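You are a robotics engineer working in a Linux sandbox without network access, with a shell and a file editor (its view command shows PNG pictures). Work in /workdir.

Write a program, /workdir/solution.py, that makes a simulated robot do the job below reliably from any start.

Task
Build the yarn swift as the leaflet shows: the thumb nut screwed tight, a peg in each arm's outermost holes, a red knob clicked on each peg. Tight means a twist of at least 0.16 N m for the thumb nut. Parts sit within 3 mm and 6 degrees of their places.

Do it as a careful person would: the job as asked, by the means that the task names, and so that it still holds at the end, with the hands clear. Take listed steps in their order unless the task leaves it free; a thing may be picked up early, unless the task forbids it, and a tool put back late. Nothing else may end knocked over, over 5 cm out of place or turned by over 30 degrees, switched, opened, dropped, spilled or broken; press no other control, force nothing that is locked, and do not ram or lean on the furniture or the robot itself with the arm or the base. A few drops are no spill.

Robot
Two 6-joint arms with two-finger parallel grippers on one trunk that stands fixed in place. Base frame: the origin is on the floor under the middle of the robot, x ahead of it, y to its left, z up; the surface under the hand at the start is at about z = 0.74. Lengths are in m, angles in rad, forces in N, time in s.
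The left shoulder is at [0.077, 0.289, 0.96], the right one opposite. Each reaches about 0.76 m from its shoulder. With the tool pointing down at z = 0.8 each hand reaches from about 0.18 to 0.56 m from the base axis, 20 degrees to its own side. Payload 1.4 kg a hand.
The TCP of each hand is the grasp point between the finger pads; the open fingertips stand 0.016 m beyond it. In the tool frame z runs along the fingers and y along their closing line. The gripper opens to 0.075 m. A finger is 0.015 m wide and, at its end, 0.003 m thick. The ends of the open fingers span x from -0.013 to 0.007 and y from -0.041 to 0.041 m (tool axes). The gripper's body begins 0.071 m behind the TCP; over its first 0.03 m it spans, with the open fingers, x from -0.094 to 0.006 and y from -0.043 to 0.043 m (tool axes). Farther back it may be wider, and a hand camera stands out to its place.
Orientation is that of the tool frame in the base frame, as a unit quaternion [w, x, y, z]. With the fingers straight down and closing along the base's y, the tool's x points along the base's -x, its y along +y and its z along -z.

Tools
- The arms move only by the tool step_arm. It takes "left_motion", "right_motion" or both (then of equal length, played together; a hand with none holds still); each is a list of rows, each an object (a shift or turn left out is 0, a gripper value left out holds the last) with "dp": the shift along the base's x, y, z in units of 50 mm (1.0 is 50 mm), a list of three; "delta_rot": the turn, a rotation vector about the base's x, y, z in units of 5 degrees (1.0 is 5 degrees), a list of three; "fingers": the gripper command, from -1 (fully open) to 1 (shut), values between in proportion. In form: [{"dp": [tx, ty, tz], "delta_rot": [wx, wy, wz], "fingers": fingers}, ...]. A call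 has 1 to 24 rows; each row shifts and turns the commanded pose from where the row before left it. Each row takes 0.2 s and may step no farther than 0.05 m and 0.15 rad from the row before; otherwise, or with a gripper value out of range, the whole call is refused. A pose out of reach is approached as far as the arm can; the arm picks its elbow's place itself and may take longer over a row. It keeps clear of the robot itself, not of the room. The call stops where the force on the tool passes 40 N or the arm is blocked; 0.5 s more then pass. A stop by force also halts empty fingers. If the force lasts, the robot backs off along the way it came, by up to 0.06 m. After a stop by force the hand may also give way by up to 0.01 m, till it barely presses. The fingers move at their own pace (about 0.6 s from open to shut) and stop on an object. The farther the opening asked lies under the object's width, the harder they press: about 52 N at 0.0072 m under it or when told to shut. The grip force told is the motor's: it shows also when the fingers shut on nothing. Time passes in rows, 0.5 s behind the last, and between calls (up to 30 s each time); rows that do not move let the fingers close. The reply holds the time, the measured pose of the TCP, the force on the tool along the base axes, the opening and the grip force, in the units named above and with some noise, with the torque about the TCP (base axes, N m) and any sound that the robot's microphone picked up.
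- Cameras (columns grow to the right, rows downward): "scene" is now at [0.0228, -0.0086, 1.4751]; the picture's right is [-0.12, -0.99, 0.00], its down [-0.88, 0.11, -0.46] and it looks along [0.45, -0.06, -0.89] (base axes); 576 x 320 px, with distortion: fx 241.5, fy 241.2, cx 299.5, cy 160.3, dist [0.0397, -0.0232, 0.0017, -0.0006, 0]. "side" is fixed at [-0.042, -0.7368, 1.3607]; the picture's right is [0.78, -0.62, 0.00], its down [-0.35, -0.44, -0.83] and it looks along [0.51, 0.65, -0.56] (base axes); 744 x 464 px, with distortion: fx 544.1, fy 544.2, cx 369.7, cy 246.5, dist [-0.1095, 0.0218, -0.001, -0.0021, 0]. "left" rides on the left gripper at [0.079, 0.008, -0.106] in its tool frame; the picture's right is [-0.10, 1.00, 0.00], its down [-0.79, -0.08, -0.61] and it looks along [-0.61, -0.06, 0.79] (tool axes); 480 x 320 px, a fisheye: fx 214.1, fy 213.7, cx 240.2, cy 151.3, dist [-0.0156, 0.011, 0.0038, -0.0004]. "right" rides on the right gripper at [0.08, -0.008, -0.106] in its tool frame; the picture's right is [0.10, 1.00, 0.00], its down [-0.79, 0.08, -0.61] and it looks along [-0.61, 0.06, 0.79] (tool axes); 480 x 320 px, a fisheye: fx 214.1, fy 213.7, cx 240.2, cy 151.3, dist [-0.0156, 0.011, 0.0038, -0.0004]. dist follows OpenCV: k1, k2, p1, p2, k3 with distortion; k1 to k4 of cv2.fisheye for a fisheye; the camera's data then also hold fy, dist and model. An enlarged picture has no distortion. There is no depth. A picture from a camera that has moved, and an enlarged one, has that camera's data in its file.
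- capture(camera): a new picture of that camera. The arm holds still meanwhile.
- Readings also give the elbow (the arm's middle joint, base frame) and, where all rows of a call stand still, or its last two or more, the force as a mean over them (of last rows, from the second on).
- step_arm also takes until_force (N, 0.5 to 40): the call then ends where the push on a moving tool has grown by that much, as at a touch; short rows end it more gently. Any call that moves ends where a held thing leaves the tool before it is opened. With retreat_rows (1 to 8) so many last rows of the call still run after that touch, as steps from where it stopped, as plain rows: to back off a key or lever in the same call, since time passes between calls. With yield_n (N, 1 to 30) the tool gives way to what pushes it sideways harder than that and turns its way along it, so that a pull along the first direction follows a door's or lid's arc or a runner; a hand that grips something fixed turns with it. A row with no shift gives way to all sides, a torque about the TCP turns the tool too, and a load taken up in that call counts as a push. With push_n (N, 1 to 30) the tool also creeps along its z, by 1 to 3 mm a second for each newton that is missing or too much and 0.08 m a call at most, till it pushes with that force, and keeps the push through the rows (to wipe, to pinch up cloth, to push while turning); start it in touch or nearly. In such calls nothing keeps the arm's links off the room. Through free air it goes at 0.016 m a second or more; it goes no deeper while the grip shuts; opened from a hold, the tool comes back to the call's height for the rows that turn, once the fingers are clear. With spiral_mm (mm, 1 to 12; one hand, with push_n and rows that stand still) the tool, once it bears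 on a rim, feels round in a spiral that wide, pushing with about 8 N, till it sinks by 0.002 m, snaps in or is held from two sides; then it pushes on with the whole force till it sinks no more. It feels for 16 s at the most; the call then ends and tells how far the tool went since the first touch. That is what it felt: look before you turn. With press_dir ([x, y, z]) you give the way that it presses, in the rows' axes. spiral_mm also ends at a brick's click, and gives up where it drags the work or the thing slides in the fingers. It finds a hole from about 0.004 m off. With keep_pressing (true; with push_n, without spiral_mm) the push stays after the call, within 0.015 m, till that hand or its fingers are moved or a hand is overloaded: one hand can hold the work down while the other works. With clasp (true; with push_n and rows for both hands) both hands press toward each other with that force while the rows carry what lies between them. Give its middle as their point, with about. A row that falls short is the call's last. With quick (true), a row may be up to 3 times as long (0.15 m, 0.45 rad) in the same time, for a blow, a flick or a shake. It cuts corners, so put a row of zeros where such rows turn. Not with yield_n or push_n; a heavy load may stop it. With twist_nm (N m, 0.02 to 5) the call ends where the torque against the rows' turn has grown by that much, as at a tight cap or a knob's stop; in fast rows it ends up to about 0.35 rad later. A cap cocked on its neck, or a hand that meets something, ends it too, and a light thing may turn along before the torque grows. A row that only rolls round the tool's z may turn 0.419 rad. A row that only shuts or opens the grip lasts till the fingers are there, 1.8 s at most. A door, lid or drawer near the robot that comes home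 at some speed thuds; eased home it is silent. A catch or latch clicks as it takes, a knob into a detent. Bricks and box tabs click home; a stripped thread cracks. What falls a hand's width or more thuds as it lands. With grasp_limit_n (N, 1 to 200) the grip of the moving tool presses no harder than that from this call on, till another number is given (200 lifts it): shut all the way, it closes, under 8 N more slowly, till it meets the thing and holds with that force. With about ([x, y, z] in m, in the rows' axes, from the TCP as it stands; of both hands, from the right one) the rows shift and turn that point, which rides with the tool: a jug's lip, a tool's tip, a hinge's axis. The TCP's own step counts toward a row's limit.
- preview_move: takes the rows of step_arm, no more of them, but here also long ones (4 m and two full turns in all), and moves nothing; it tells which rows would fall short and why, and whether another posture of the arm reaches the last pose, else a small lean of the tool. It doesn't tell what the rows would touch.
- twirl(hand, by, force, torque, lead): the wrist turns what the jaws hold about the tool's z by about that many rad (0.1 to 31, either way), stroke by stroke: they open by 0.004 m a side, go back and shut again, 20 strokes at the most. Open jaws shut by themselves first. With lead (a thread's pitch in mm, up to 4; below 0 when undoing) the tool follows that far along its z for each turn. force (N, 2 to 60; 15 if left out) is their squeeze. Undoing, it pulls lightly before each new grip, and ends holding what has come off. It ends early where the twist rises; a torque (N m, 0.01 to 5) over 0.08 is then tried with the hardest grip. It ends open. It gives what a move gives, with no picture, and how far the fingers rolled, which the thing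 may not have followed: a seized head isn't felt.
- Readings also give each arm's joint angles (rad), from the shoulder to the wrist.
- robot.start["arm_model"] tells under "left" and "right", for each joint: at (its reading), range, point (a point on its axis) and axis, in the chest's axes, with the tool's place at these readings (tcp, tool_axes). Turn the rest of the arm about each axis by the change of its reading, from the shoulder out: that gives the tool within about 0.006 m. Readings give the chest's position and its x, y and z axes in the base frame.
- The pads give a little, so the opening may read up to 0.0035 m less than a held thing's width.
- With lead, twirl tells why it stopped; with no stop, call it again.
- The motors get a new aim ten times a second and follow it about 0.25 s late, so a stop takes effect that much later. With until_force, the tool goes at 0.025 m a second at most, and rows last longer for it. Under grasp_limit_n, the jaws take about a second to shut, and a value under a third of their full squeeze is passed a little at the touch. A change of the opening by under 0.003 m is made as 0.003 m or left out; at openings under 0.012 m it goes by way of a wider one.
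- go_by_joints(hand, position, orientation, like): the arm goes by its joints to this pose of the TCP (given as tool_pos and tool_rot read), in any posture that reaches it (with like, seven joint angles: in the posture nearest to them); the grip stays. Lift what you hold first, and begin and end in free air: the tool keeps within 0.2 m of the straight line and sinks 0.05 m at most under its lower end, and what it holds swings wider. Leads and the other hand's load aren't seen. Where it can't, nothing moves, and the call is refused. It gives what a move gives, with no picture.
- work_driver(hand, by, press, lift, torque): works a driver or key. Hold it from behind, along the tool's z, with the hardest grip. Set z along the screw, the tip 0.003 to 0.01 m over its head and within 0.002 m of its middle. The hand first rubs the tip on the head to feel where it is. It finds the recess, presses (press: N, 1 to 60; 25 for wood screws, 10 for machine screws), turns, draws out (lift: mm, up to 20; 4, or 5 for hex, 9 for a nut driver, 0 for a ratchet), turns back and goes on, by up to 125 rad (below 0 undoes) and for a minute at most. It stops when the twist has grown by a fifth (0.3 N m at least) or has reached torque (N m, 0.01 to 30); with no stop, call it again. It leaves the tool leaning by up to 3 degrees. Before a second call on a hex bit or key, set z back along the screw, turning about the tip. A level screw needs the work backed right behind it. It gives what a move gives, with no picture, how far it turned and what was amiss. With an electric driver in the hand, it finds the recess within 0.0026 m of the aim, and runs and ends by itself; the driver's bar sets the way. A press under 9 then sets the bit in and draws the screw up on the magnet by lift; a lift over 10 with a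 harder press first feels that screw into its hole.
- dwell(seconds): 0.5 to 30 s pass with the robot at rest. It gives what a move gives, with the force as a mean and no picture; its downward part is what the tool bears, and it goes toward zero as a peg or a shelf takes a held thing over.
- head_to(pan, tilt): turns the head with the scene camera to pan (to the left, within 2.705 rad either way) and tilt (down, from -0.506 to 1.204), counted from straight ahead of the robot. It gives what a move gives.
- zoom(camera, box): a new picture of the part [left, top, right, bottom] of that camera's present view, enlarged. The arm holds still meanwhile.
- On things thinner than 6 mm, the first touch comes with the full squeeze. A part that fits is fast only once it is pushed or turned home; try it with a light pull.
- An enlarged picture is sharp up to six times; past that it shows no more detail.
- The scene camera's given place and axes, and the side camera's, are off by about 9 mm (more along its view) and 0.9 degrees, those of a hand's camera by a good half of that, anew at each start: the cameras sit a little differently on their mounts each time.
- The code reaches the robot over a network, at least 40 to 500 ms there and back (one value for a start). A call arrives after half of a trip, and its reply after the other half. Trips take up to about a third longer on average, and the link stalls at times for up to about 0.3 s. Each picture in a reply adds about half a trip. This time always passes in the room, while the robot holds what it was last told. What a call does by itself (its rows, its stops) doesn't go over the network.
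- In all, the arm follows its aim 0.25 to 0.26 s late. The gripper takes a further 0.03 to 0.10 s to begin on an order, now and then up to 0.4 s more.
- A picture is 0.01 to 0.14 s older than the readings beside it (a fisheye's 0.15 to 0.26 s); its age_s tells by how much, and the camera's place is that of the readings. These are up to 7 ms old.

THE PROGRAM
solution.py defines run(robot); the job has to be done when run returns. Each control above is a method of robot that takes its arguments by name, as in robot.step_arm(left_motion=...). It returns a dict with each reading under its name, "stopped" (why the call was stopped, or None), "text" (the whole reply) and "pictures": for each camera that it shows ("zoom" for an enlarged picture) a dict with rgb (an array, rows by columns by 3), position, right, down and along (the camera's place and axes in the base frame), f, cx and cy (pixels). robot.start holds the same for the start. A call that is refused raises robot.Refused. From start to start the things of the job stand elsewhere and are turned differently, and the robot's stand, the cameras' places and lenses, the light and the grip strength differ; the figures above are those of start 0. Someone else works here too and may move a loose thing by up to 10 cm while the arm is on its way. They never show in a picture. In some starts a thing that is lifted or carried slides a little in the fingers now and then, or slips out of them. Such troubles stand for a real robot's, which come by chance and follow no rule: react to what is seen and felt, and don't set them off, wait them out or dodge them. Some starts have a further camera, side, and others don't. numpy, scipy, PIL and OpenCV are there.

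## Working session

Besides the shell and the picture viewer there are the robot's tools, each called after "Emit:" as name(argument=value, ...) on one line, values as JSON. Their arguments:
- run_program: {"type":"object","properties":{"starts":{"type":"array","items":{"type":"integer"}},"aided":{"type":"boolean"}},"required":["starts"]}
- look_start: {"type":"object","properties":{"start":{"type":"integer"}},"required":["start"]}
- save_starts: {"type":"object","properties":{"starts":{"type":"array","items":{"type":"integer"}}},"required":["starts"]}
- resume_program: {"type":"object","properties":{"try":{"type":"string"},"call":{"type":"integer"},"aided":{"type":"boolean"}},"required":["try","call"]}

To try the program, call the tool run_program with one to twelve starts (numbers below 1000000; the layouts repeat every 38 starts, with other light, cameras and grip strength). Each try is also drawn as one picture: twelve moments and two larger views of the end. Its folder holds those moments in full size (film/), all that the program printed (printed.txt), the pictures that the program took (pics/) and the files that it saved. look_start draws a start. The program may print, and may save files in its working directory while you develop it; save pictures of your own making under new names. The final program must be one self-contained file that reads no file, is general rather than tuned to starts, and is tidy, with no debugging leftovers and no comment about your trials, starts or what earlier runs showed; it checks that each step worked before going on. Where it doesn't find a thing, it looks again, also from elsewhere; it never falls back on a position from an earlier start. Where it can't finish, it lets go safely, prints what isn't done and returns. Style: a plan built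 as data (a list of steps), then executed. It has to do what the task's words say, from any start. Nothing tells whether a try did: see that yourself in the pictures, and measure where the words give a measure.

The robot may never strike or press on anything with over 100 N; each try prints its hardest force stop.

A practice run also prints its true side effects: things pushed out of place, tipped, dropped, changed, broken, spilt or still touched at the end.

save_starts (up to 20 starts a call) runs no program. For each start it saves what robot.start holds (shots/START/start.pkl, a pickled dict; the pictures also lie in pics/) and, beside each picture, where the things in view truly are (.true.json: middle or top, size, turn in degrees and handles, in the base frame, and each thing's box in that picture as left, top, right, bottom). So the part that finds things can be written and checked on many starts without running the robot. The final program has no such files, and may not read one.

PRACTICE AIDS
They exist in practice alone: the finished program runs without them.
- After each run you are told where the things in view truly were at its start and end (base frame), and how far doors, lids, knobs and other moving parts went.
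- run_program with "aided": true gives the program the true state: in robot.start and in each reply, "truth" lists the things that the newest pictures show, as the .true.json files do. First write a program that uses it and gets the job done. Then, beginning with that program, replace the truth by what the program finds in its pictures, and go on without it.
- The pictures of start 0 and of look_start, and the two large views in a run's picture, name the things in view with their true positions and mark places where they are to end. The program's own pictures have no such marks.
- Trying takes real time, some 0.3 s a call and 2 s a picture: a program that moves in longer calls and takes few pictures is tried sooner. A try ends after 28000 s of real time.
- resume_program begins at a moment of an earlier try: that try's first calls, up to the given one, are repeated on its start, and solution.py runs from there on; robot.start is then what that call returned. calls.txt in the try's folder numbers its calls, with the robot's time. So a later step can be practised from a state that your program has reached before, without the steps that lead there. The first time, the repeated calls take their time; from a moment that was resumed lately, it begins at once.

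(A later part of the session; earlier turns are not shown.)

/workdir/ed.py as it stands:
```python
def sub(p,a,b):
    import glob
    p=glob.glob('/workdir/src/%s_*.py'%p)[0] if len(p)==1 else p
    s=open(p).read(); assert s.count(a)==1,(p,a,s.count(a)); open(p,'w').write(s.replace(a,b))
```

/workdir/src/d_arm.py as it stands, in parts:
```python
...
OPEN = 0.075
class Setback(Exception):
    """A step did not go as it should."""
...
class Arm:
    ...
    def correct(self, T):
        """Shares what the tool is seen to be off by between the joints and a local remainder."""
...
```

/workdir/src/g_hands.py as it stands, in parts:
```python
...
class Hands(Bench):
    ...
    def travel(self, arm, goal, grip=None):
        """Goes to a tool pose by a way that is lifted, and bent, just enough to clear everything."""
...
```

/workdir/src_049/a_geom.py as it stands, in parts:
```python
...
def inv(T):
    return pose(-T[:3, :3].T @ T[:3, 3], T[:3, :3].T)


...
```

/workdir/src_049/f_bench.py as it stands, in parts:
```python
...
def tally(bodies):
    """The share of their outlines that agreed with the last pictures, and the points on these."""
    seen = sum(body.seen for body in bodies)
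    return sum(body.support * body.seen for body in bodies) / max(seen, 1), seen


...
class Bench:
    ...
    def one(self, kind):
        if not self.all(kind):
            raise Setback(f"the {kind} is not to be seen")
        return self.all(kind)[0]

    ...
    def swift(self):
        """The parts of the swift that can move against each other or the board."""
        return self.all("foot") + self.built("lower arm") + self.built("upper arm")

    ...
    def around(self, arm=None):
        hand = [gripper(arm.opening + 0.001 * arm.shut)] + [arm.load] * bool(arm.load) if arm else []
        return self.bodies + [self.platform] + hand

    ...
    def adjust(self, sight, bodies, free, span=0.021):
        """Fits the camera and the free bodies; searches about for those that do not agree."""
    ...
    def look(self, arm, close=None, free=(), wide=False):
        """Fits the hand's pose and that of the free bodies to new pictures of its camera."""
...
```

```bash
cd /workdir && cat ed.py && python3 - <<'E'
from ed import sub
sub('g', """                self.travel(other, ways[k], OPEN)
                self.look(other)
                return other
""", """                self.travel(other, ways[k], OPEN)
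                sight = self.look(other)
                if tally(self.one("foot").family)[0] < 0.5:
                    self.adjust(sight, self.around(other), self.swift())
                    other.correct(sight.C @ inv(other.mount))
                return other
""")
sub('f', """                part.slack, best = 0.1, twin.support + 0.2
""", """                part.slack, best = 0.1, twin.support + 0.2
        if np.linalg.norm(part.p - held[:3, 3]) > 0.009:
            part.T = part.home = held
            raise Setback(f"the cameras disagree about the {part.kind}")
""")
E
cat w.py | head -150; cat dry.sh; cat mk.py
```

```text
def sub(p,a,b):
    import glob
    p=glob.glob('/workdir/src/%s_*.py'%p)[0] if len(p)==1 else p
    s=open(p).read(); assert s.count(a)==1,(p,a,s.count(a)); open(p,'w').write(s.replace(a,b))
import traceback,os
NAMES={'foot':'swift foot','cross foot':'cross foot','spacer':'swift spacer','washer':'thrust washer','nut':'thumb nut','peg':'swift peg','knob':'peg knob','lower arm':'swift arm','upper arm':'swift arm'}
DEPTH=[0]; REC=[None]; T00=time.time()
def ncall(): return BASE[0]+len(REC[0].log)
TRACE=open('trace.txt','w',buffering=1); _print=print
def say(*a): TRACE.write('%4d '%ncall()+' '*DEPTH[0]+' '.join(str(x) for x in a)+'\n')
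def print(*a,**k):
    s=' '.join(str(x) for x in a); TRACE.write(s+'\n')
    if not s.startswith(('####','==')): _print('%4d'%ncall(),s[:200])
def brief(x):
    if isinstance(x,Arm): return x.hand
    if isinstance(x,Body): return '%s@%s'%(x.kind,np.round(x.p*1000).astype(int).tolist())
    if isinstance(x,Plan):
        if x.cost==np.inf: return 'NOPLAN'
        if x.stance is None: return 'put c%.1f'%x.cost
        G=inv(x.stance)@x.at; z=G[:3,2]
        return '<c%.1f %s %s pitch %d along %d roll %d tilt %d>'%(x.cost,x.arm.hand,brief(x.part),round(np.degrees(np.arctan2(z[0],-z[2]))),apply(G,PADS)[0]*1000,np.degrees(np.arcsin(np.clip(G[2,1],-1,1))),tilt_of(x.part.T)/DEG)
    if isinstance(x,(float,np.floating)): return '%.3f'%x
    if isinstance(x,(bool,int,str,np.bool_)): return str(x)
    return ''
def traced(cls,name,result=False):
    f=getattr(cls,name)
    def g(s,*a,**k):
        say(name,*[brief(x) for x in a]); DEPTH[0]+=1
        try: out=f(s,*a,**k)
        finally: DEPTH[0]-=1
        if result: say(' ->',name,brief(out))
        return out
    setattr(cls,name,g)
for n in 'take push_arms slide_down press_peg press_knob'.split(): traced(Fitter,n,True)
for n in 'let_go set_down put_aside relocate turn_arms line_up insert screw'.split(): traced(Fitter,n)
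for n in 'survey view_from watcher'.split(): traced(Hands,n)
for n in 'inspect forget'.split(): traced(Bench,n)
for n in 'recover give_up'.split(): traced(Builder,n)
def terr(body,arm):
    tru=[r.get('truth') for n,k,r in REC[0].log[-2:] if r.get('truth')]
    T=arm.T@body.T if body.carried else body.T
    h=0.09 if body.kind=='foot' else extent(body.kind)[1]
    c=apply(T,Z*h/2); ts=[t for x in tru for t in x if t['name']==NAMES.get(body.kind) and 'centre' in t]
    if not ts: return ''
    t=min(ts,key=lambda t:np.linalg.norm(t['centre']-c)); s='E%s'%np.round((c-t['centre'])*1000).astype(int).tolist()
    if body.kind in BARS and 'yaw' in t: s+='y%.0f'%(wrap(yaw_of(T)-t['yaw']*DEG,np.pi)/DEG)
    if 'tilt' in t: s+='t%.0f/%.0f'%(tilt_of(T)/DEG,min(t['tilt'],180-t['tilt']))
    return s.replace(' ','')
def short(v): return '['+' '.join('%.1f'%x for x in v).replace('-0.0','0').replace('0.0','0')+']' if np.abs(v).max()<9.95 else '['+' '.join('%.0f'%x for x in v)+']'
def shown(sight,bodies):
    if not OVERLAYS: return
    ims=[overlay(sight,bodies,k,1,step=4) for k in range(len(sight.views))]
    H=max(i.shape[0] for i in ims); im=np.hstack([np.pad(i,((0,H-i.shape[0]),(0,0),(0,0))) for i in ims])
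    Image.fromarray(im).save('o%04d.jpg'%ncall(),quality=90)
_look=Bench.look
def _look2(b,arm,close=None,free=(),wide=False):
    old=[x.T.copy() for x in free]; T0=arm.T; keep=[]; sh=b.shoot
    if STATES: pre=io.BytesIO(); _P(pre).dump((b,(arm,close,list(free),wide)))
    b.shoot=lambda *a,**k:(keep.append(sh(*a,**k)),keep[-1])[1]
    try: return _look(b,arm,close,free,wide)
    finally:
        del b.shoot
        if STATES: open('look%04d.pkl'%ncall(),'wb').write(pre.getvalue())
        if keep:
            shown(keep[0],b.around(arm))
            say('look',short(err(arm.T,T0)),'board %.2f'%b.bodies[0].support,*['| %s %s %.2f/%d %s'%(x.kind,short(untwist(inv(o)@x.T)*np.r_[[1000]*3,[57.3]*3]),x.support,x.seen,terr(x,arm)) for x,o in zip(free,old)])
Bench.look=_look2
_cross=Bench.cross_look
def _cross2(b,arm,other,base):
    old=arm.load.T.copy(); keep=[]; fit=Sight.fit
    if STATES: pre=io.BytesIO(); _P(pre).dump((b,(arm,other,base)))
    Sight.fit=lambda s,bodies,*a,**k:(keep.append((s,bodies)),fit(s,bodies,*a,**k))[1]
    try: _cross(b,arm,other,base)
    finally: Sight.fit=fit
    if STATES: open('cross%04d.pkl'%ncall(),'wb').write(pre.getvalue())
    s,bodies=keep[-1]; t=bodies[-1]; shown(s,bodies)
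    say('cross',short(untwist(inv(old)@arm.load.T)*np.r_[[1000]*3,[57.3]*3]),'%.2f/%d'%(t.support,t.seen),terr(t,arm),'base %.2f/%d'%(base.support,base.seen),terr(base,arm),'' if not np.allclose(old,arm.load.T) else 'IGNORED')
Bench.cross_look=_cross2
_press=Arm.press
def _press2(a,f):
    T=a.T; r=_press(a,f); say('press',short(f),'went',short(err(a.T,T)),'F',short(np.array(r[a.hand+'_force']))); return r
Arm.press=_press2
_cal=Bench.calibrate
def _cal2(b,arm):
    m=arm.mount; s=_cal(b,arm); shown(s,b.around(arm)); say('calibrate',arm.hand,fmt(inv(m)@arm.mount),'off',short(err(arm.T,arm.reading))); return s
Bench.calibrate=_cal2
_ov=Bench.overview
def _ov2(b):
    s=_ov(b); shown(s,b.around()); return s
Bench.overview=_ov2
_find=Search.find
def _find2(s,kinds,sure=0.55):
    out=_find(s,kinds,sure)
    if kinds: say('find',sure,*['| %s t%d %.2f %s'%(brief(x),tilt_of(x.T)/DEG,x.support,terr(x,None)) for x in out],'MISSING' if len(out)<len(kinds) else '')
    return out
Search.find=_find2
_send=Arm.send
def _send2(a,aims,grip=None,**k):
    n=len(REC[0].log)
    try: return _send(a,aims,grip,**k)
    finally:
        for _,kk,r in REC[0].log[n:]:
            odd={x:r[x] for x in r if x=='heard' or (x=='stopped' and r[x]) or 'hand out' in x or 'leant' in x or 'touch' in x}
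            odd.update({l:'' for l in r.get('text','').split('\n') if ': ' not in l and l.strip() and not l.startswith('Pic')})
            if odd: say('!!',a.hand,str(odd)[:200])
        if grip is not None and len(aims)==1: say('grip',brief(float(grip)),'->%.4f'%a.opening)
Arm.send=_send2
_follow=Arm.follow
def _follow2(a,path,grip=None,free=True,push=0.0,**k):
    r=_follow(a,path,grip,free,push,**k)
    if not free: say('push' if push else 'soft',push or '','short of goal',short(err(a.forward(path[-1])[0][0],a.T)),'F',short(np.array(r[a.hand+'_force'])),'tz %.2f'%a.twist,'open %.4f'%a.opening)
    return r
Arm.follow=_follow2
_trim=Arm.trim
def _trim2(a,goal,point,slack,rounds=6,**k):
    n=ncall(); e0=err(goal@pose(point),a.T@pose(point)); out=_trim(a,goal,point,slack,rounds,**k)
    say('trim',ncall()-n,'x',short(e0),'->',short(err(goal@pose(point),a.T@pose(point))),'left %.1f'%out); return out
Arm.trim=_trim2
_travel=Hands.travel
DROPPED=Counter(); RNG=[None]
def _travel2(b,arm,goal,grip=None):
    for k,v in dict(held=arm.opening).items(): vars(arm).setdefault(k,v)
    pre=io.BytesIO(); _P(pre).dump((b,(arm,goal,grip)))
    if RNG[0] is None: RNG[0]=np.random.default_rng(int(abs(arm.reading[:3,3].sum())*1e5)+SEED)
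    kind=arm.load and arm.load.kind
    if kind and DROPPED[kind]<(2 if kind in('peg','knob') else 1) and RNG[0].random()<DROP.get(kind,0):
        def fol(path,grip=None):
            del arm.follow; DROPPED[kind]+=1
            k=int(RNG[0].integers(1,max(2,len(path)-3))); part,arm.load=arm.load,None
            arm.follow(path[:k],free=False)
            print('DROP',kind,'at',np.round((arm.T@part.T)[:3,3]*1000).astype(int).tolist())
            arm.send([arm.aim+(path[k]-path[k-1])*t for t in (.3,.6)],arm.opening+0.012); arm.load=part; arm.grip(0)
            raise Setback('still held')
        arm.follow=fol
    try: _travel(b,arm,goal,grip)
    except Setback: vars(arm).pop('follow',None); open('travel%04d.pkl'%ncall(),'wb').write(pre.getvalue()); raise
    say('travel',arm.hand,np.round(goal[:3,3]*1000).astype(int).tolist(),'off',short(err(goal,arm.T)))
Hands.travel=_travel2
View.__getstate__=lambda v:{k:x for k,x in vars(v).items() if k not in('rgb','smooth','features','green','tones')}
class Stop(BaseException): pass
_run=run
def run(robot):
    global Builder
    r=REC[0]=Rec(robot); made=Builder
    if RESUME:
        b,_=restore(r,*RESUME); factory=lambda r:b
        class Old: start=pickle.load(open('/workdir/shots/0/start.pkl','rb'))
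        fresh=made(Old)
        for x,y in [(b,fresh)]+list(zip(b.arms,fresh.arms))+[(x,Body(x.kind,pose())) for x in b.bodies+[a.load for a in b.arms if a.load]]:
            for k,v in vars(y).items(): vars(x).setdefault(k,v)
        for x in b.bodies+b.phantoms+[b.platform,b.trunk]+[a.load for a in b.arms if a.load]: x.solids=SHAPES[x.kind]+SHADED.get(x.kind,[])*x.carried
        if b.unfound is None: b.unfound=0
        if not b.offsets: b.offsets={'left':np.zeros(3),'right':np.zeros(3)}
    else: factory=made
#!/bin/bash
# dry.sh S... : planner dry run on two cores
cd /workdir; A=(); B=(); i=0; for s in "$@"; do if (( i++ % 2 )); then B+=($s); else A+=($s); fi; done
(OMP_NUM_THREADS=1 python3 t7.py ${A[@]} > tmp/a.txt 2>&1 & OMP_NUM_THREADS=1 python3 t7.py ${B[@]} > tmp/b.txt 2>&1; wait)
cat tmp/a.txt tmp/b.txt | sed -e 's/ along 0 roll 0//g; s/ along 0 roll -0//g; s/pitch /p/g; s/along /a/g; s/roll /r/g; s/ r0\]/]/g' | cut -c1-900
"""python3 mk.py -> final solution.py ; python3 mk.py w [NAME=value ...] -> with dev wrapper"""
import sys,glob
s=''.join(open(f).read() for f in sorted(glob.glob('/workdir/src/[a-z]_*.py')))
if len(sys.argv)>1:
    s+='\n\n'+open('/workdir/kit.py').read()+'\nRESUME=None;UNTIL=99;MAXCALLS=2500;MAXTRIES=9;OVERLAYS=1;STATES=1;SAVEPICS=1;SEED=0;DROP={}\n'+'\n'.join(sys.argv[2:])+'\n'+open('/workdir/w.py').read()
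    if sys.argv[1]!='w': s+=open(sys.argv[1]).read()
open('/workdir/solution.py','w').write(s)
compile(s,'solution.py','exec')
```

```bash
cd /workdir && cat src/d_arm.py
```

```text
# --------------------------------------------------------------------------- the arms

FRICTION = np.array([7, 26, 18, 22, 18, 18]) * 1e-3      # how far a moving joint trails its aim
LAG = np.array([-FRICTION, FRICTION])                    # the same, going either way
SCATTER = np.array([1.5, 4, 4, 3, 3, 4]) * 1e-3          # how much a joint's stop scatters
STIFFNESS = np.array([80, 80, 80, 10, 10, 10])           # N m for each rad that a joint trails
OPEN = 0.075


class Setback(Exception):
    """A step did not go as it should."""


class Chain:
    """The six joints of one arm."""

    def __init__(self, model, chest):
        used = [k for k, (low, high) in enumerate(model["range"]) if high > low]
        self.home = np.array(model["at"])[used]
        self.low, self.high = np.array(model["range"])[used].T
        self.points = apply(chest, np.array(model["point"])[used])
        self.axes = unit(np.array(model["axis"])[used] @ chest[:3, :3].T)
        self.tool = chest @ pose(model["tcp"], squared(np.array(model["tool_axes"]).T))
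        upper, fore = unit(np.diff(self.points[1:4], axis=0))
        self.low[1:3] = -0.2, self.home[2] - np.arccos(upper @ fore) + 0.1

    def links(self, q):
        """Tool poses, and each joint's axis and place, for rows of joint angles."""
        q = np.atleast_2d(q)
        T = np.tile(np.eye(4), (len(q), 1, 1))
        axes, points = np.zeros((2, len(q), 6, 3))
        for k, (axis, point) in enumerate(zip(self.axes, self.points)):
            axes[:, k], points[:, k] = T[:, :3, :3] @ axis, T[:, :3, :3] @ point + T[:, :3, 3]
            step = np.tile(np.eye(4), (len(q), 1, 1))
            step[:, :3, :3] = Rotation.from_rotvec((q[:, k:k + 1] - self.home[k]) * axis).as_matrix()
            step[:, :3, 3] = point - step[:, :3, :3] @ point
            T = T @ step
        return T @ self.tool, axes, points

    def forward(self, q):
        """Tool poses and Jacobians for rows of joint angles."""
        T, axes, points = self.links(q)
        J = np.concatenate([np.cross(axes, T[:, None, :3, 3] - points), axes], 2)
        return T, J.transpose(0, 2, 1)

    def solve(self, goals, seed=None, offset=0.0):
        """Readings for tool poses, and how far each stays from its limits (-1: no reach)."""
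        goals = np.reshape(goals, (-1, 4, 4))
        q = np.tile(self.home if seed is None else seed, (len(goals), 1))
        if seed is None:
            q[:, 0] += (self.bearing(goals[:, :3, 3]) - self.bearing(self.points[3])) * self.axes[0, 2]
            q[:, 5] = 0
        for _ in range(25):
            T, J = self.forward(q + offset)
            error = pose_errors(goals, T)
            if np.abs(error).max() < 2e-5:
                break
            Jt = J.transpose(0, 2, 1)
            step = (Jt @ np.linalg.solve(J @ Jt + 2e-5 * np.eye(6), error[..., None]))[..., 0]
            q = np.clip(q + step / np.maximum(1, np.abs(step).max(1, keepdims=True) / 0.5),
                        self.low, self.high)
        margin = np.minimum(q - self.low, self.high - q).min(1)
        return q, np.where(np.abs(error).max(1) < 1e-3, margin, -1.0)

    def bearing(self, points):
        away = np.asarray(points)[..., :2] - self.points[0, :2]
        return np.arctan2(away[..., 1], away[..., 0])

    def distance(self, point):
        return np.linalg.norm((point - self.points[0])[..., :2], axis=-1)


class Arm:
    """One arm: its readings, what they are off by, and moves that allow for friction.

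    Joint angles are always those that are read; poses are always true ones.
    """

    def __init__(self, robot, hand):
        start = robot.start
        chest = pose(start["chest position"], squared(np.array(start["chest axes"]).T))
        self.robot, self.hand, self.chain = robot, hand, Chain(start["arm_model"][hand], chest)
        self.q, self.lag, self.load, self.held = self.chain.home, LAG, None, 0.0
        self.side, self.error, self.heard, self.shut = np.sign(self.chain.points[0, 1]), np.zeros(12), "", False
        self.goal, self.shunned = None, []                # where it went last, and where things went wrong
        self.doubt = np.diag(np.r_[0.02, 0.02, 0.03, [0.05] * 3, 0.012, 0.012, 0.004, [0.01] * 3] ** 2)
        self.note(start)
        self.aim, self.adrift, self.looked = self.q.copy(), False, None
        self.lens = View(start["pictures"][hand])
        self.mount = inv(self.reading) @ self.lens.T

    def note(self, reply):
        w, *xyz = reply[self.hand + "_tool_rot"]
        self.reading = pose(reply[self.hand + "_tool_pos"], Rotation.from_quat([*xyz, w]).as_matrix())
        self.q = self.chain.solve(self.reading, self.q)[0][0]
        self.opening, self.twist = reply[self.hand + "_opening"], reply[self.hand + "_torque"][2]
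        self.heard += str(reply.get("heard") or "")
        return reply

    def forward(self, q):
        T, J = self.chain.forward(q + self.error[:6])
        return nudged(T, self.error[6:]), J

    def solve(self, goals, seed=None):
        return self.chain.solve(nudged(np.reshape(goals, (-1, 4, 4)), -self.error[6:]), seed,
                                self.error[:6])

    @property
    def T(self):
        return self.forward(self.q)[0][0]

    def since_look(self):
        """How far the joints have gone since the hand was last seen, at most 1; 4 before that."""
        return 4.0 if self.looked is None else min(1.0, np.abs(self.q - self.looked).max())

    def correct(self, T):
        """Shares what the tool is seen to be off by between the joints and a local remainder."""
        moved = min(1.0, self.since_look())
        self.doubt[6:, 6:] += spread(0.5 + 2 * moved, 0.1 + 0.4 * moved)
        poses, J = self.forward(self.q)
        H = np.c_[J[0], np.eye(6)]
        gain = self.doubt @ H.T @ np.linalg.inv(H @ self.doubt @ H.T)
        self.doubt -= gain @ H @ self.doubt
        for _ in range(2):
            self.error += gain @ pose_errors(T[None], self.T[None])[0]
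        self.looked = self.q.copy()

    def rows(self, aims, grip=None):
        """Rows that take the commanded pose through these joint angles."""
        poses = self.chain.forward(np.vstack([self.aim, aims]))[0]
        rows = []
        for step in pose_errors(poses[1:], poses[:-1]):
            count = int(max(np.linalg.norm(step[:3]) / 0.049, np.linalg.norm(step[3:]) / 0.148)) + 1
            row = {"dp": (step[:3] / count / 0.05).tolist(),
                   "delta_rot": (step[3:] / count / (5 * DEG)).tolist()}
            if grip is not None:
                row["fingers"] = float(np.clip(1 - 2 * grip / OPEN, -1, 1))
            rows += [row] * count
        return rows

    def send(self, aims, grip=None, **options):
        aims = np.clip(aims, self.chain.low - 0.02, self.chain.high - 0.004)
        rows = self.rows(aims, grip)
        self.aim, self.shut = aims[-1].copy(), self.shut if grip is None else grip == 0
        for first in range(0, len(rows), 24):
            reply = self.note(self.robot.step_arm(
                **{self.hand + "_motion": rows[first:first + 24]}, **options))
            if reply["stopped"] or any(key.startswith(self.hand + " hand out") for key in reply):
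                self.aim, self.adrift = self.q.copy(), True
                break
        if self.load is not None and self.opening < self.held - 0.006:
            kind, self.load = self.load.kind, None
            raise Setback(f"the {kind} has left the fingers")
        return reply

    def allowance(self, way):
        """How far ahead to aim joints that go down (-1), stand (0) or go up (1)."""
        return np.choose(way + 1, [self.lag[0], self.lag.mean(0), self.lag[1]])

    def follow(self, path, grip=None, free=True, push=0.0, **options):
        """Goes through joint angles, each joint aimed ahead by what its friction takes,
        and by what makes the tool press down with the force push.

        After a move in free air, what is left over goes into the next moves' allowance.
        """
        first, last, way, aims = self.q, self.q.copy(), np.zeros(6, int), []
        for q in path:
            moves = np.abs(q - last) > 1e-3
            way[moves], last[moves] = np.sign(q - last)[moves], q[moves]
            aims.append(last + self.allowance(way))
        aims = list(aims - np.reshape(push, (-1, 1)) * self.forward(np.array(path))[1][:, 2] / STIFFNESS)
        adrift, self.adrift = self.adrift, False
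        reply = self.send(aims + aims[-1:] * 2, grip, **options)
        if free and not self.adrift:
            if adrift:
                self.aim += self.q - last
            else:
                stuck = np.abs(self.q - first) < 0.3 * np.abs(last - first)
                left = np.clip(last - self.q, -0.03, 0.03) + stuck * way * SCATTER
                share = 0.5 * np.abs(way) + 0.2 * np.array([-way, way])
                self.lag = np.clip(self.lag + share * left, LAG - 0.06, LAG + 0.06)
        self.adrift |= adrift and not free
        return reply

    def press(self, force):
        """Pushes from where the tool stands; what gives way takes about 1 N a mm off the force."""
        give = force @ self.forward(self.q)[1][0][:3] / STIFFNESS
        aim = self.q + give + self.allowance((np.sign(give) * (np.abs(give) > 0.004)).astype(int))
        return self.send([self.aim + (aim - self.aim) * t for t in (1 / 3, 2 / 3, 1, 1)])

    def relax(self):
        return self.follow([self.q], free=False)

    def rungs(self, q, count):
        """Joint angles that lift the tool from q in steps of 2 cm; it leans where a joint ends."""
        found, weights = [q], np.array([1, 1, 1, 0.15, 0.15, 0.15])[:, None]
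        for _ in range(count):
            A = np.vstack([weights * self.forward(q)[1][0], 0.01 * np.eye(6)])
            room = np.minimum(self.chain.low + 0.07 - q, -1e-6), np.maximum(self.chain.high - 0.07 - q, 1e-6)
            q = q + lsq_linear(A, np.r_[0.02 * Z, np.zeros(9)], room).x
            found.append(q)
        return found

    def line(self, *goals, pace=0.03):
        """Joint angles along straight lines through tool poses."""
        poses = [self.T]
        for goal in goals:
            T, error = poses[-1], pose_errors(goal[None], poses[-1][None])[0]
            count = int(max(np.linalg.norm(error[:3]), 0.3 * np.linalg.norm(error[3:])) / pace) + 1
            poses += [nudged(T, error * t / count) for t in range(1, count + 1)]
        q, margin = self.solve(poses[1:], self.q)
        if margin.min() < 0:
            raise Setback(f"the {self.hand} hand does not reach that far")
        return q

    def sweep(self, *corners, pace=0.04):
        """Joint angles, a row's length apart, along straight lines through the corners;
        the last steps are shorter, lest the arm swing past the end."""
        path = [self.q]
        for corner in corners:
            q = path[-1]
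            poses = self.chain.forward(q + np.linspace(0, 1, 9)[:, None] * (corner - q))[0]
            steps = pose_errors(poses[1:], poses[:-1])
            count = int(8 * max(np.linalg.norm(steps[:, :3], axis=1).max(),
                                0.29 * np.linalg.norm(steps[:, 3:], axis=1).max()) / pace + 0.999)
            path += [q + (corner - q) * t / count for t in range(1, count + 1)]
        last = path[-2:][0]
        return np.array(path[1:-1] + [last + (path[-1] - last) * t for t in (0.55, 0.85, 1)])

    def move(self, *goals, pace=0.03, **options):
        return self.follow(self.line(*goals, pace=pace), **options)

    def grip(self, opening, **options):
        return self.send([self.aim], opening, **options)

    def trim(self, goal, point, slack, rounds=6, enough=1.0):
        """Nudges those joints that best bring a point of the tool to its place at the goal.

        slack holds, as rows, shifts and turns of about the size that may be left over.
        Gives what is left over in those units.
        """
        weight, at, lag = np.linalg.inv(slack).T, pose(point), self.lag
        for attempt in range(rounds + 1):
            T, J = (a[0] for a in self.forward(self.q))
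            J[:3] += np.cross(J[3:].T, T[:3, :3] @ point).T
            A, error = weight @ J, weight @ pose_errors((goal @ at)[None], (T @ at)[None])[0]
            if np.abs(error).max() < enough + 0.06 * attempt or attempt == rounds:
                break
            choices = []
            for chosen in map(np.array, itertools.product((False, True), repeat=6)):
                if chosen.any():
                    step = np.zeros(6)
                    step[chosen] = np.linalg.lstsq(A[:, chosen], error, rcond=None)[0]
                    scatter = ((A * SCATTER)[:, chosen] ** 2).sum() * (0.3 if attempt < rounds - 3 else 1)
                    choices.append((((error - A @ step) ** 2).sum() + 0.3 * np.abs(step / 0.05).sum()
                                    + scatter, step))
            cost, step = min(choices, key=lambda choice: choice[0])
            if cost > error @ error:
                break
            self.follow([self.q + step])
        if np.abs(error).max() > 2:                       # held up by something else than friction
            self.lag = lag
        return np.abs(error).max()
```

```bash
cd /workdir && time ./dry.sh 13 14 15 16 17 18 19 20 2>&1 | cut -c1-700
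```

```text
13 [0.48 0.07 0.75] []
   foot[c12.1 l p16 a-38] -> [-42.   0.] 14 knob[c3.4 r p-12] -> [  47. -200.] 15 cross foot[c4.4 l p0 a27 r5] yaw 59 spacer[c2.3 l p12] washer[c0.5 l p12] lower arm[c15.7 l p16 a24 r13] yaw 135 upper arm[c8.8 r p25 a-38 r-14] yaw -135 nut[c2.1 l p12] stroke l 225 p0 TURN 14 peg[c2.3 r p12] peg[c2.8 r p28] peg[c4.9 r p36] TURN -90 peg[c2.8 r p28] knob[c2.2 r p12] knob[c2.4 l p4] TURN -90 knob[c2.3 r p12] TURN 45 knob[c4.2 r p28] -> [-186. -115.] -27 TURN 45 TURN 90 knob[c3.7 l p28] 34s
15 [0.39 0.02 0.75] []
   knob[c3.4 l p4] -> [152. 239.] 65 cross foot[c3.5 l p0 a28] yaw 45 spacer[c2.8 r p28] washer[c0.7 l p12] lower arm[c7.8 l p8 a25] yaw 119 upper arm[c4.0 r p16 a28] yaw -150 nut[c3.8 r p36] stroke l 225 p0 TURN 15 peg[c2.0 r p12] peg[c2.1 r p4] peg[c4.1 r p36] peg[c6.5 r p36] knob[c2.1 r p12] knob[c2.2 l p4] knob[c5.5 r p4] TURN 45 knob[c2.9 r p4] -> [-87. -69.] -75 TURN -45 TURN 90 knob[c4.6 l p36] TURN -90 14s
17 [0.48 0.02 0.75] []
   foot[c13.6 l p16 a-38] -> [-28.  28.] 0 cross foot[c4.6 l p0 a27 r5] yaw 45 spacer[c3.3 l p-4] -> [ 47. 273.] 15 spacer[c2.5 l p12] washer[c0.7 l p12] lower arm[c15.7 l p25 a24 r13] yaw -45 upper arm[c8.3 r p16 a-38 r-14] yaw 45 nut[c2.7 l p12] stroke l 225 p6 peg[c2.3 r p12] peg[c2.5 r p20] peg[c6.7 r p44] TURN -90 peg[c2.5 r p20] knob[c2.2 r p12] knob[c6.3 r p20] TURN 90 knob[c6.7 r p-28] knob[c4.3 r p-20] -> [45. 26.] -45 knob[c4.4 l p36] 19s
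19 [ 0.34 -0.08  0.75] []
   foot[c9.8 r p0 a37] -> [28. 28.] 29 nut[c4.4 l p-12] -> [147. 164.] 88 cross foot[c4.8 l p8 a27] yaw 74 spacer[c4.6 l p-12] washer[c0.7 r p12] lower arm[c7.7 l p8 a-25] yaw 135 TURN 29 upper arm[c3.4 r p8 a28] yaw -105 nut[c2.6 l p12] stroke r 239 p0 peg[c2.1 r p12] peg[c2.3 r p12] peg[c4.4 r p36] TURN 90 peg[c2.4 r p12] knob[c2.1 r p12] knob[c2.9 r p-4] TURN -90 knob[c3.7 r p-12] knob[c4.0 r p-60] -> [126. -36.] 75 TURN -90 knob[c2.8 r p-4] TURN -90 17s
14 [ 0.43 -0.08  0.75] []
   foot[c10.0 r p0 a37] -> [-42.  -0.] -29 cross foot[c4.9 l p-8 a28] yaw -165 spacer[c4.3 r p20 a0 r9] -> [87. -2.] 59 spacer[c2.8 l p20] washer[c1.0 l p20] lower arm[c10.3 l p24 a24 r9] yaw 135 upper arm[c4.5 r p8 a28 r5] yaw -135 nut[c2.8 l p20] stroke r 239 p0 TURN -29 peg[c2.2 r p12] peg[c2.3 r p12] peg[c2.9 r p28] peg[c3.0 r p28] knob[c2.1 r p4] knob[c2.5 r p4] TURN 45 knob[c2.8 r p4] -> [ 75. -91.] -88 TURN -44 TURN 90 knob[c2.1 r p4] knob[c6.8 r p-21 a0 r-14] -> [83.  7.] 29 TURN 90 knob[c2.2 r p4] 19s
16 [ 0.48 -0.08  0.75] []
   foot[c14.9 r p8 a37 r5] -> [-28. -28.] -90 cross foot[c6.3 l p24 a-38 r5] yaw 135 spacer[c2.2 r p20] washer[c2.2 r p36] lower arm[c16.1 l p25 a-44 r13] yaw 135 upper arm[c7.0 r p16 a27 r14] yaw -135 TURN 45 nut[c2.6 l p4] -> [ 24. 179.] -15 nut[c3.7 r p36] stroke r 225 p0 TURN -45 peg[c2.3 r p20] peg[c2.6 r p20] peg[c2.8 r p12] peg[c5.9 r p36] knob[c2.2 r p4] knob[c2.3 l p20] knob[c5.1 r p20] knob[c5.2 r p36] -> [-170.   95.] 14 TURN 90 knob[c3.5 r p28] 13s
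18 [ 0.39 -0.03  0.75] []
   cross foot[c3.9 l p0 a27] yaw 45 spacer[c2.5 l p12] washer[c0.8 l p12] lower arm[c7.8 l p16 a25] yaw -30 TURN 29 upper arm[c3.8 r p8 a28] yaw 90 nut[c3.4 l p4] stroke r 225 p0 TURN -45 peg[c2.0 r p12] peg[c2.2 r p4] peg[c3.2 r p28] peg[c4.2 r p36] knob[c2.5 r p4] knob[c4.3 r p28] TURN -90 knob[c3.7 r p-4] TURN 45 knob[c3.6 r p-4] -> [ -90. -113.] -4 TURN -45 knob[c5.3 r p12] TURN -90 13s
Traceback (most recent call last):
  File "/workdir/t7.py", line 11, in <module>
    t0=time.time(); b=Builder(Fake(S)); b.bodies=truth_bodies(all_truth(S)); foot=b.one('foot'); print(S,foot.p,b.missing()); out=[]
                              ~~~~^^^
  File "/workdir/t7.py", line 4, in __init__
    def __init__(s,S): s.start=pickle.load(open(f'shots/{S}/start.pkl','rb'))
                                           ~~~~^^^^^^^^^^^^^^^^^^^^^^^^^^^^^
FileNotFoundError: [Errno 2] No such file or directory: 'shots/20/start.pkl'
real	1m24.923s
user	2m8.600s
sys	0m0.224s
```

```bash
cd /workdir && python3 mk.py w MAXTRIES=6 && echo built && df -h . | tail -1
```

```text
built
/dev/vda        252G   35G   47G  43% /
```

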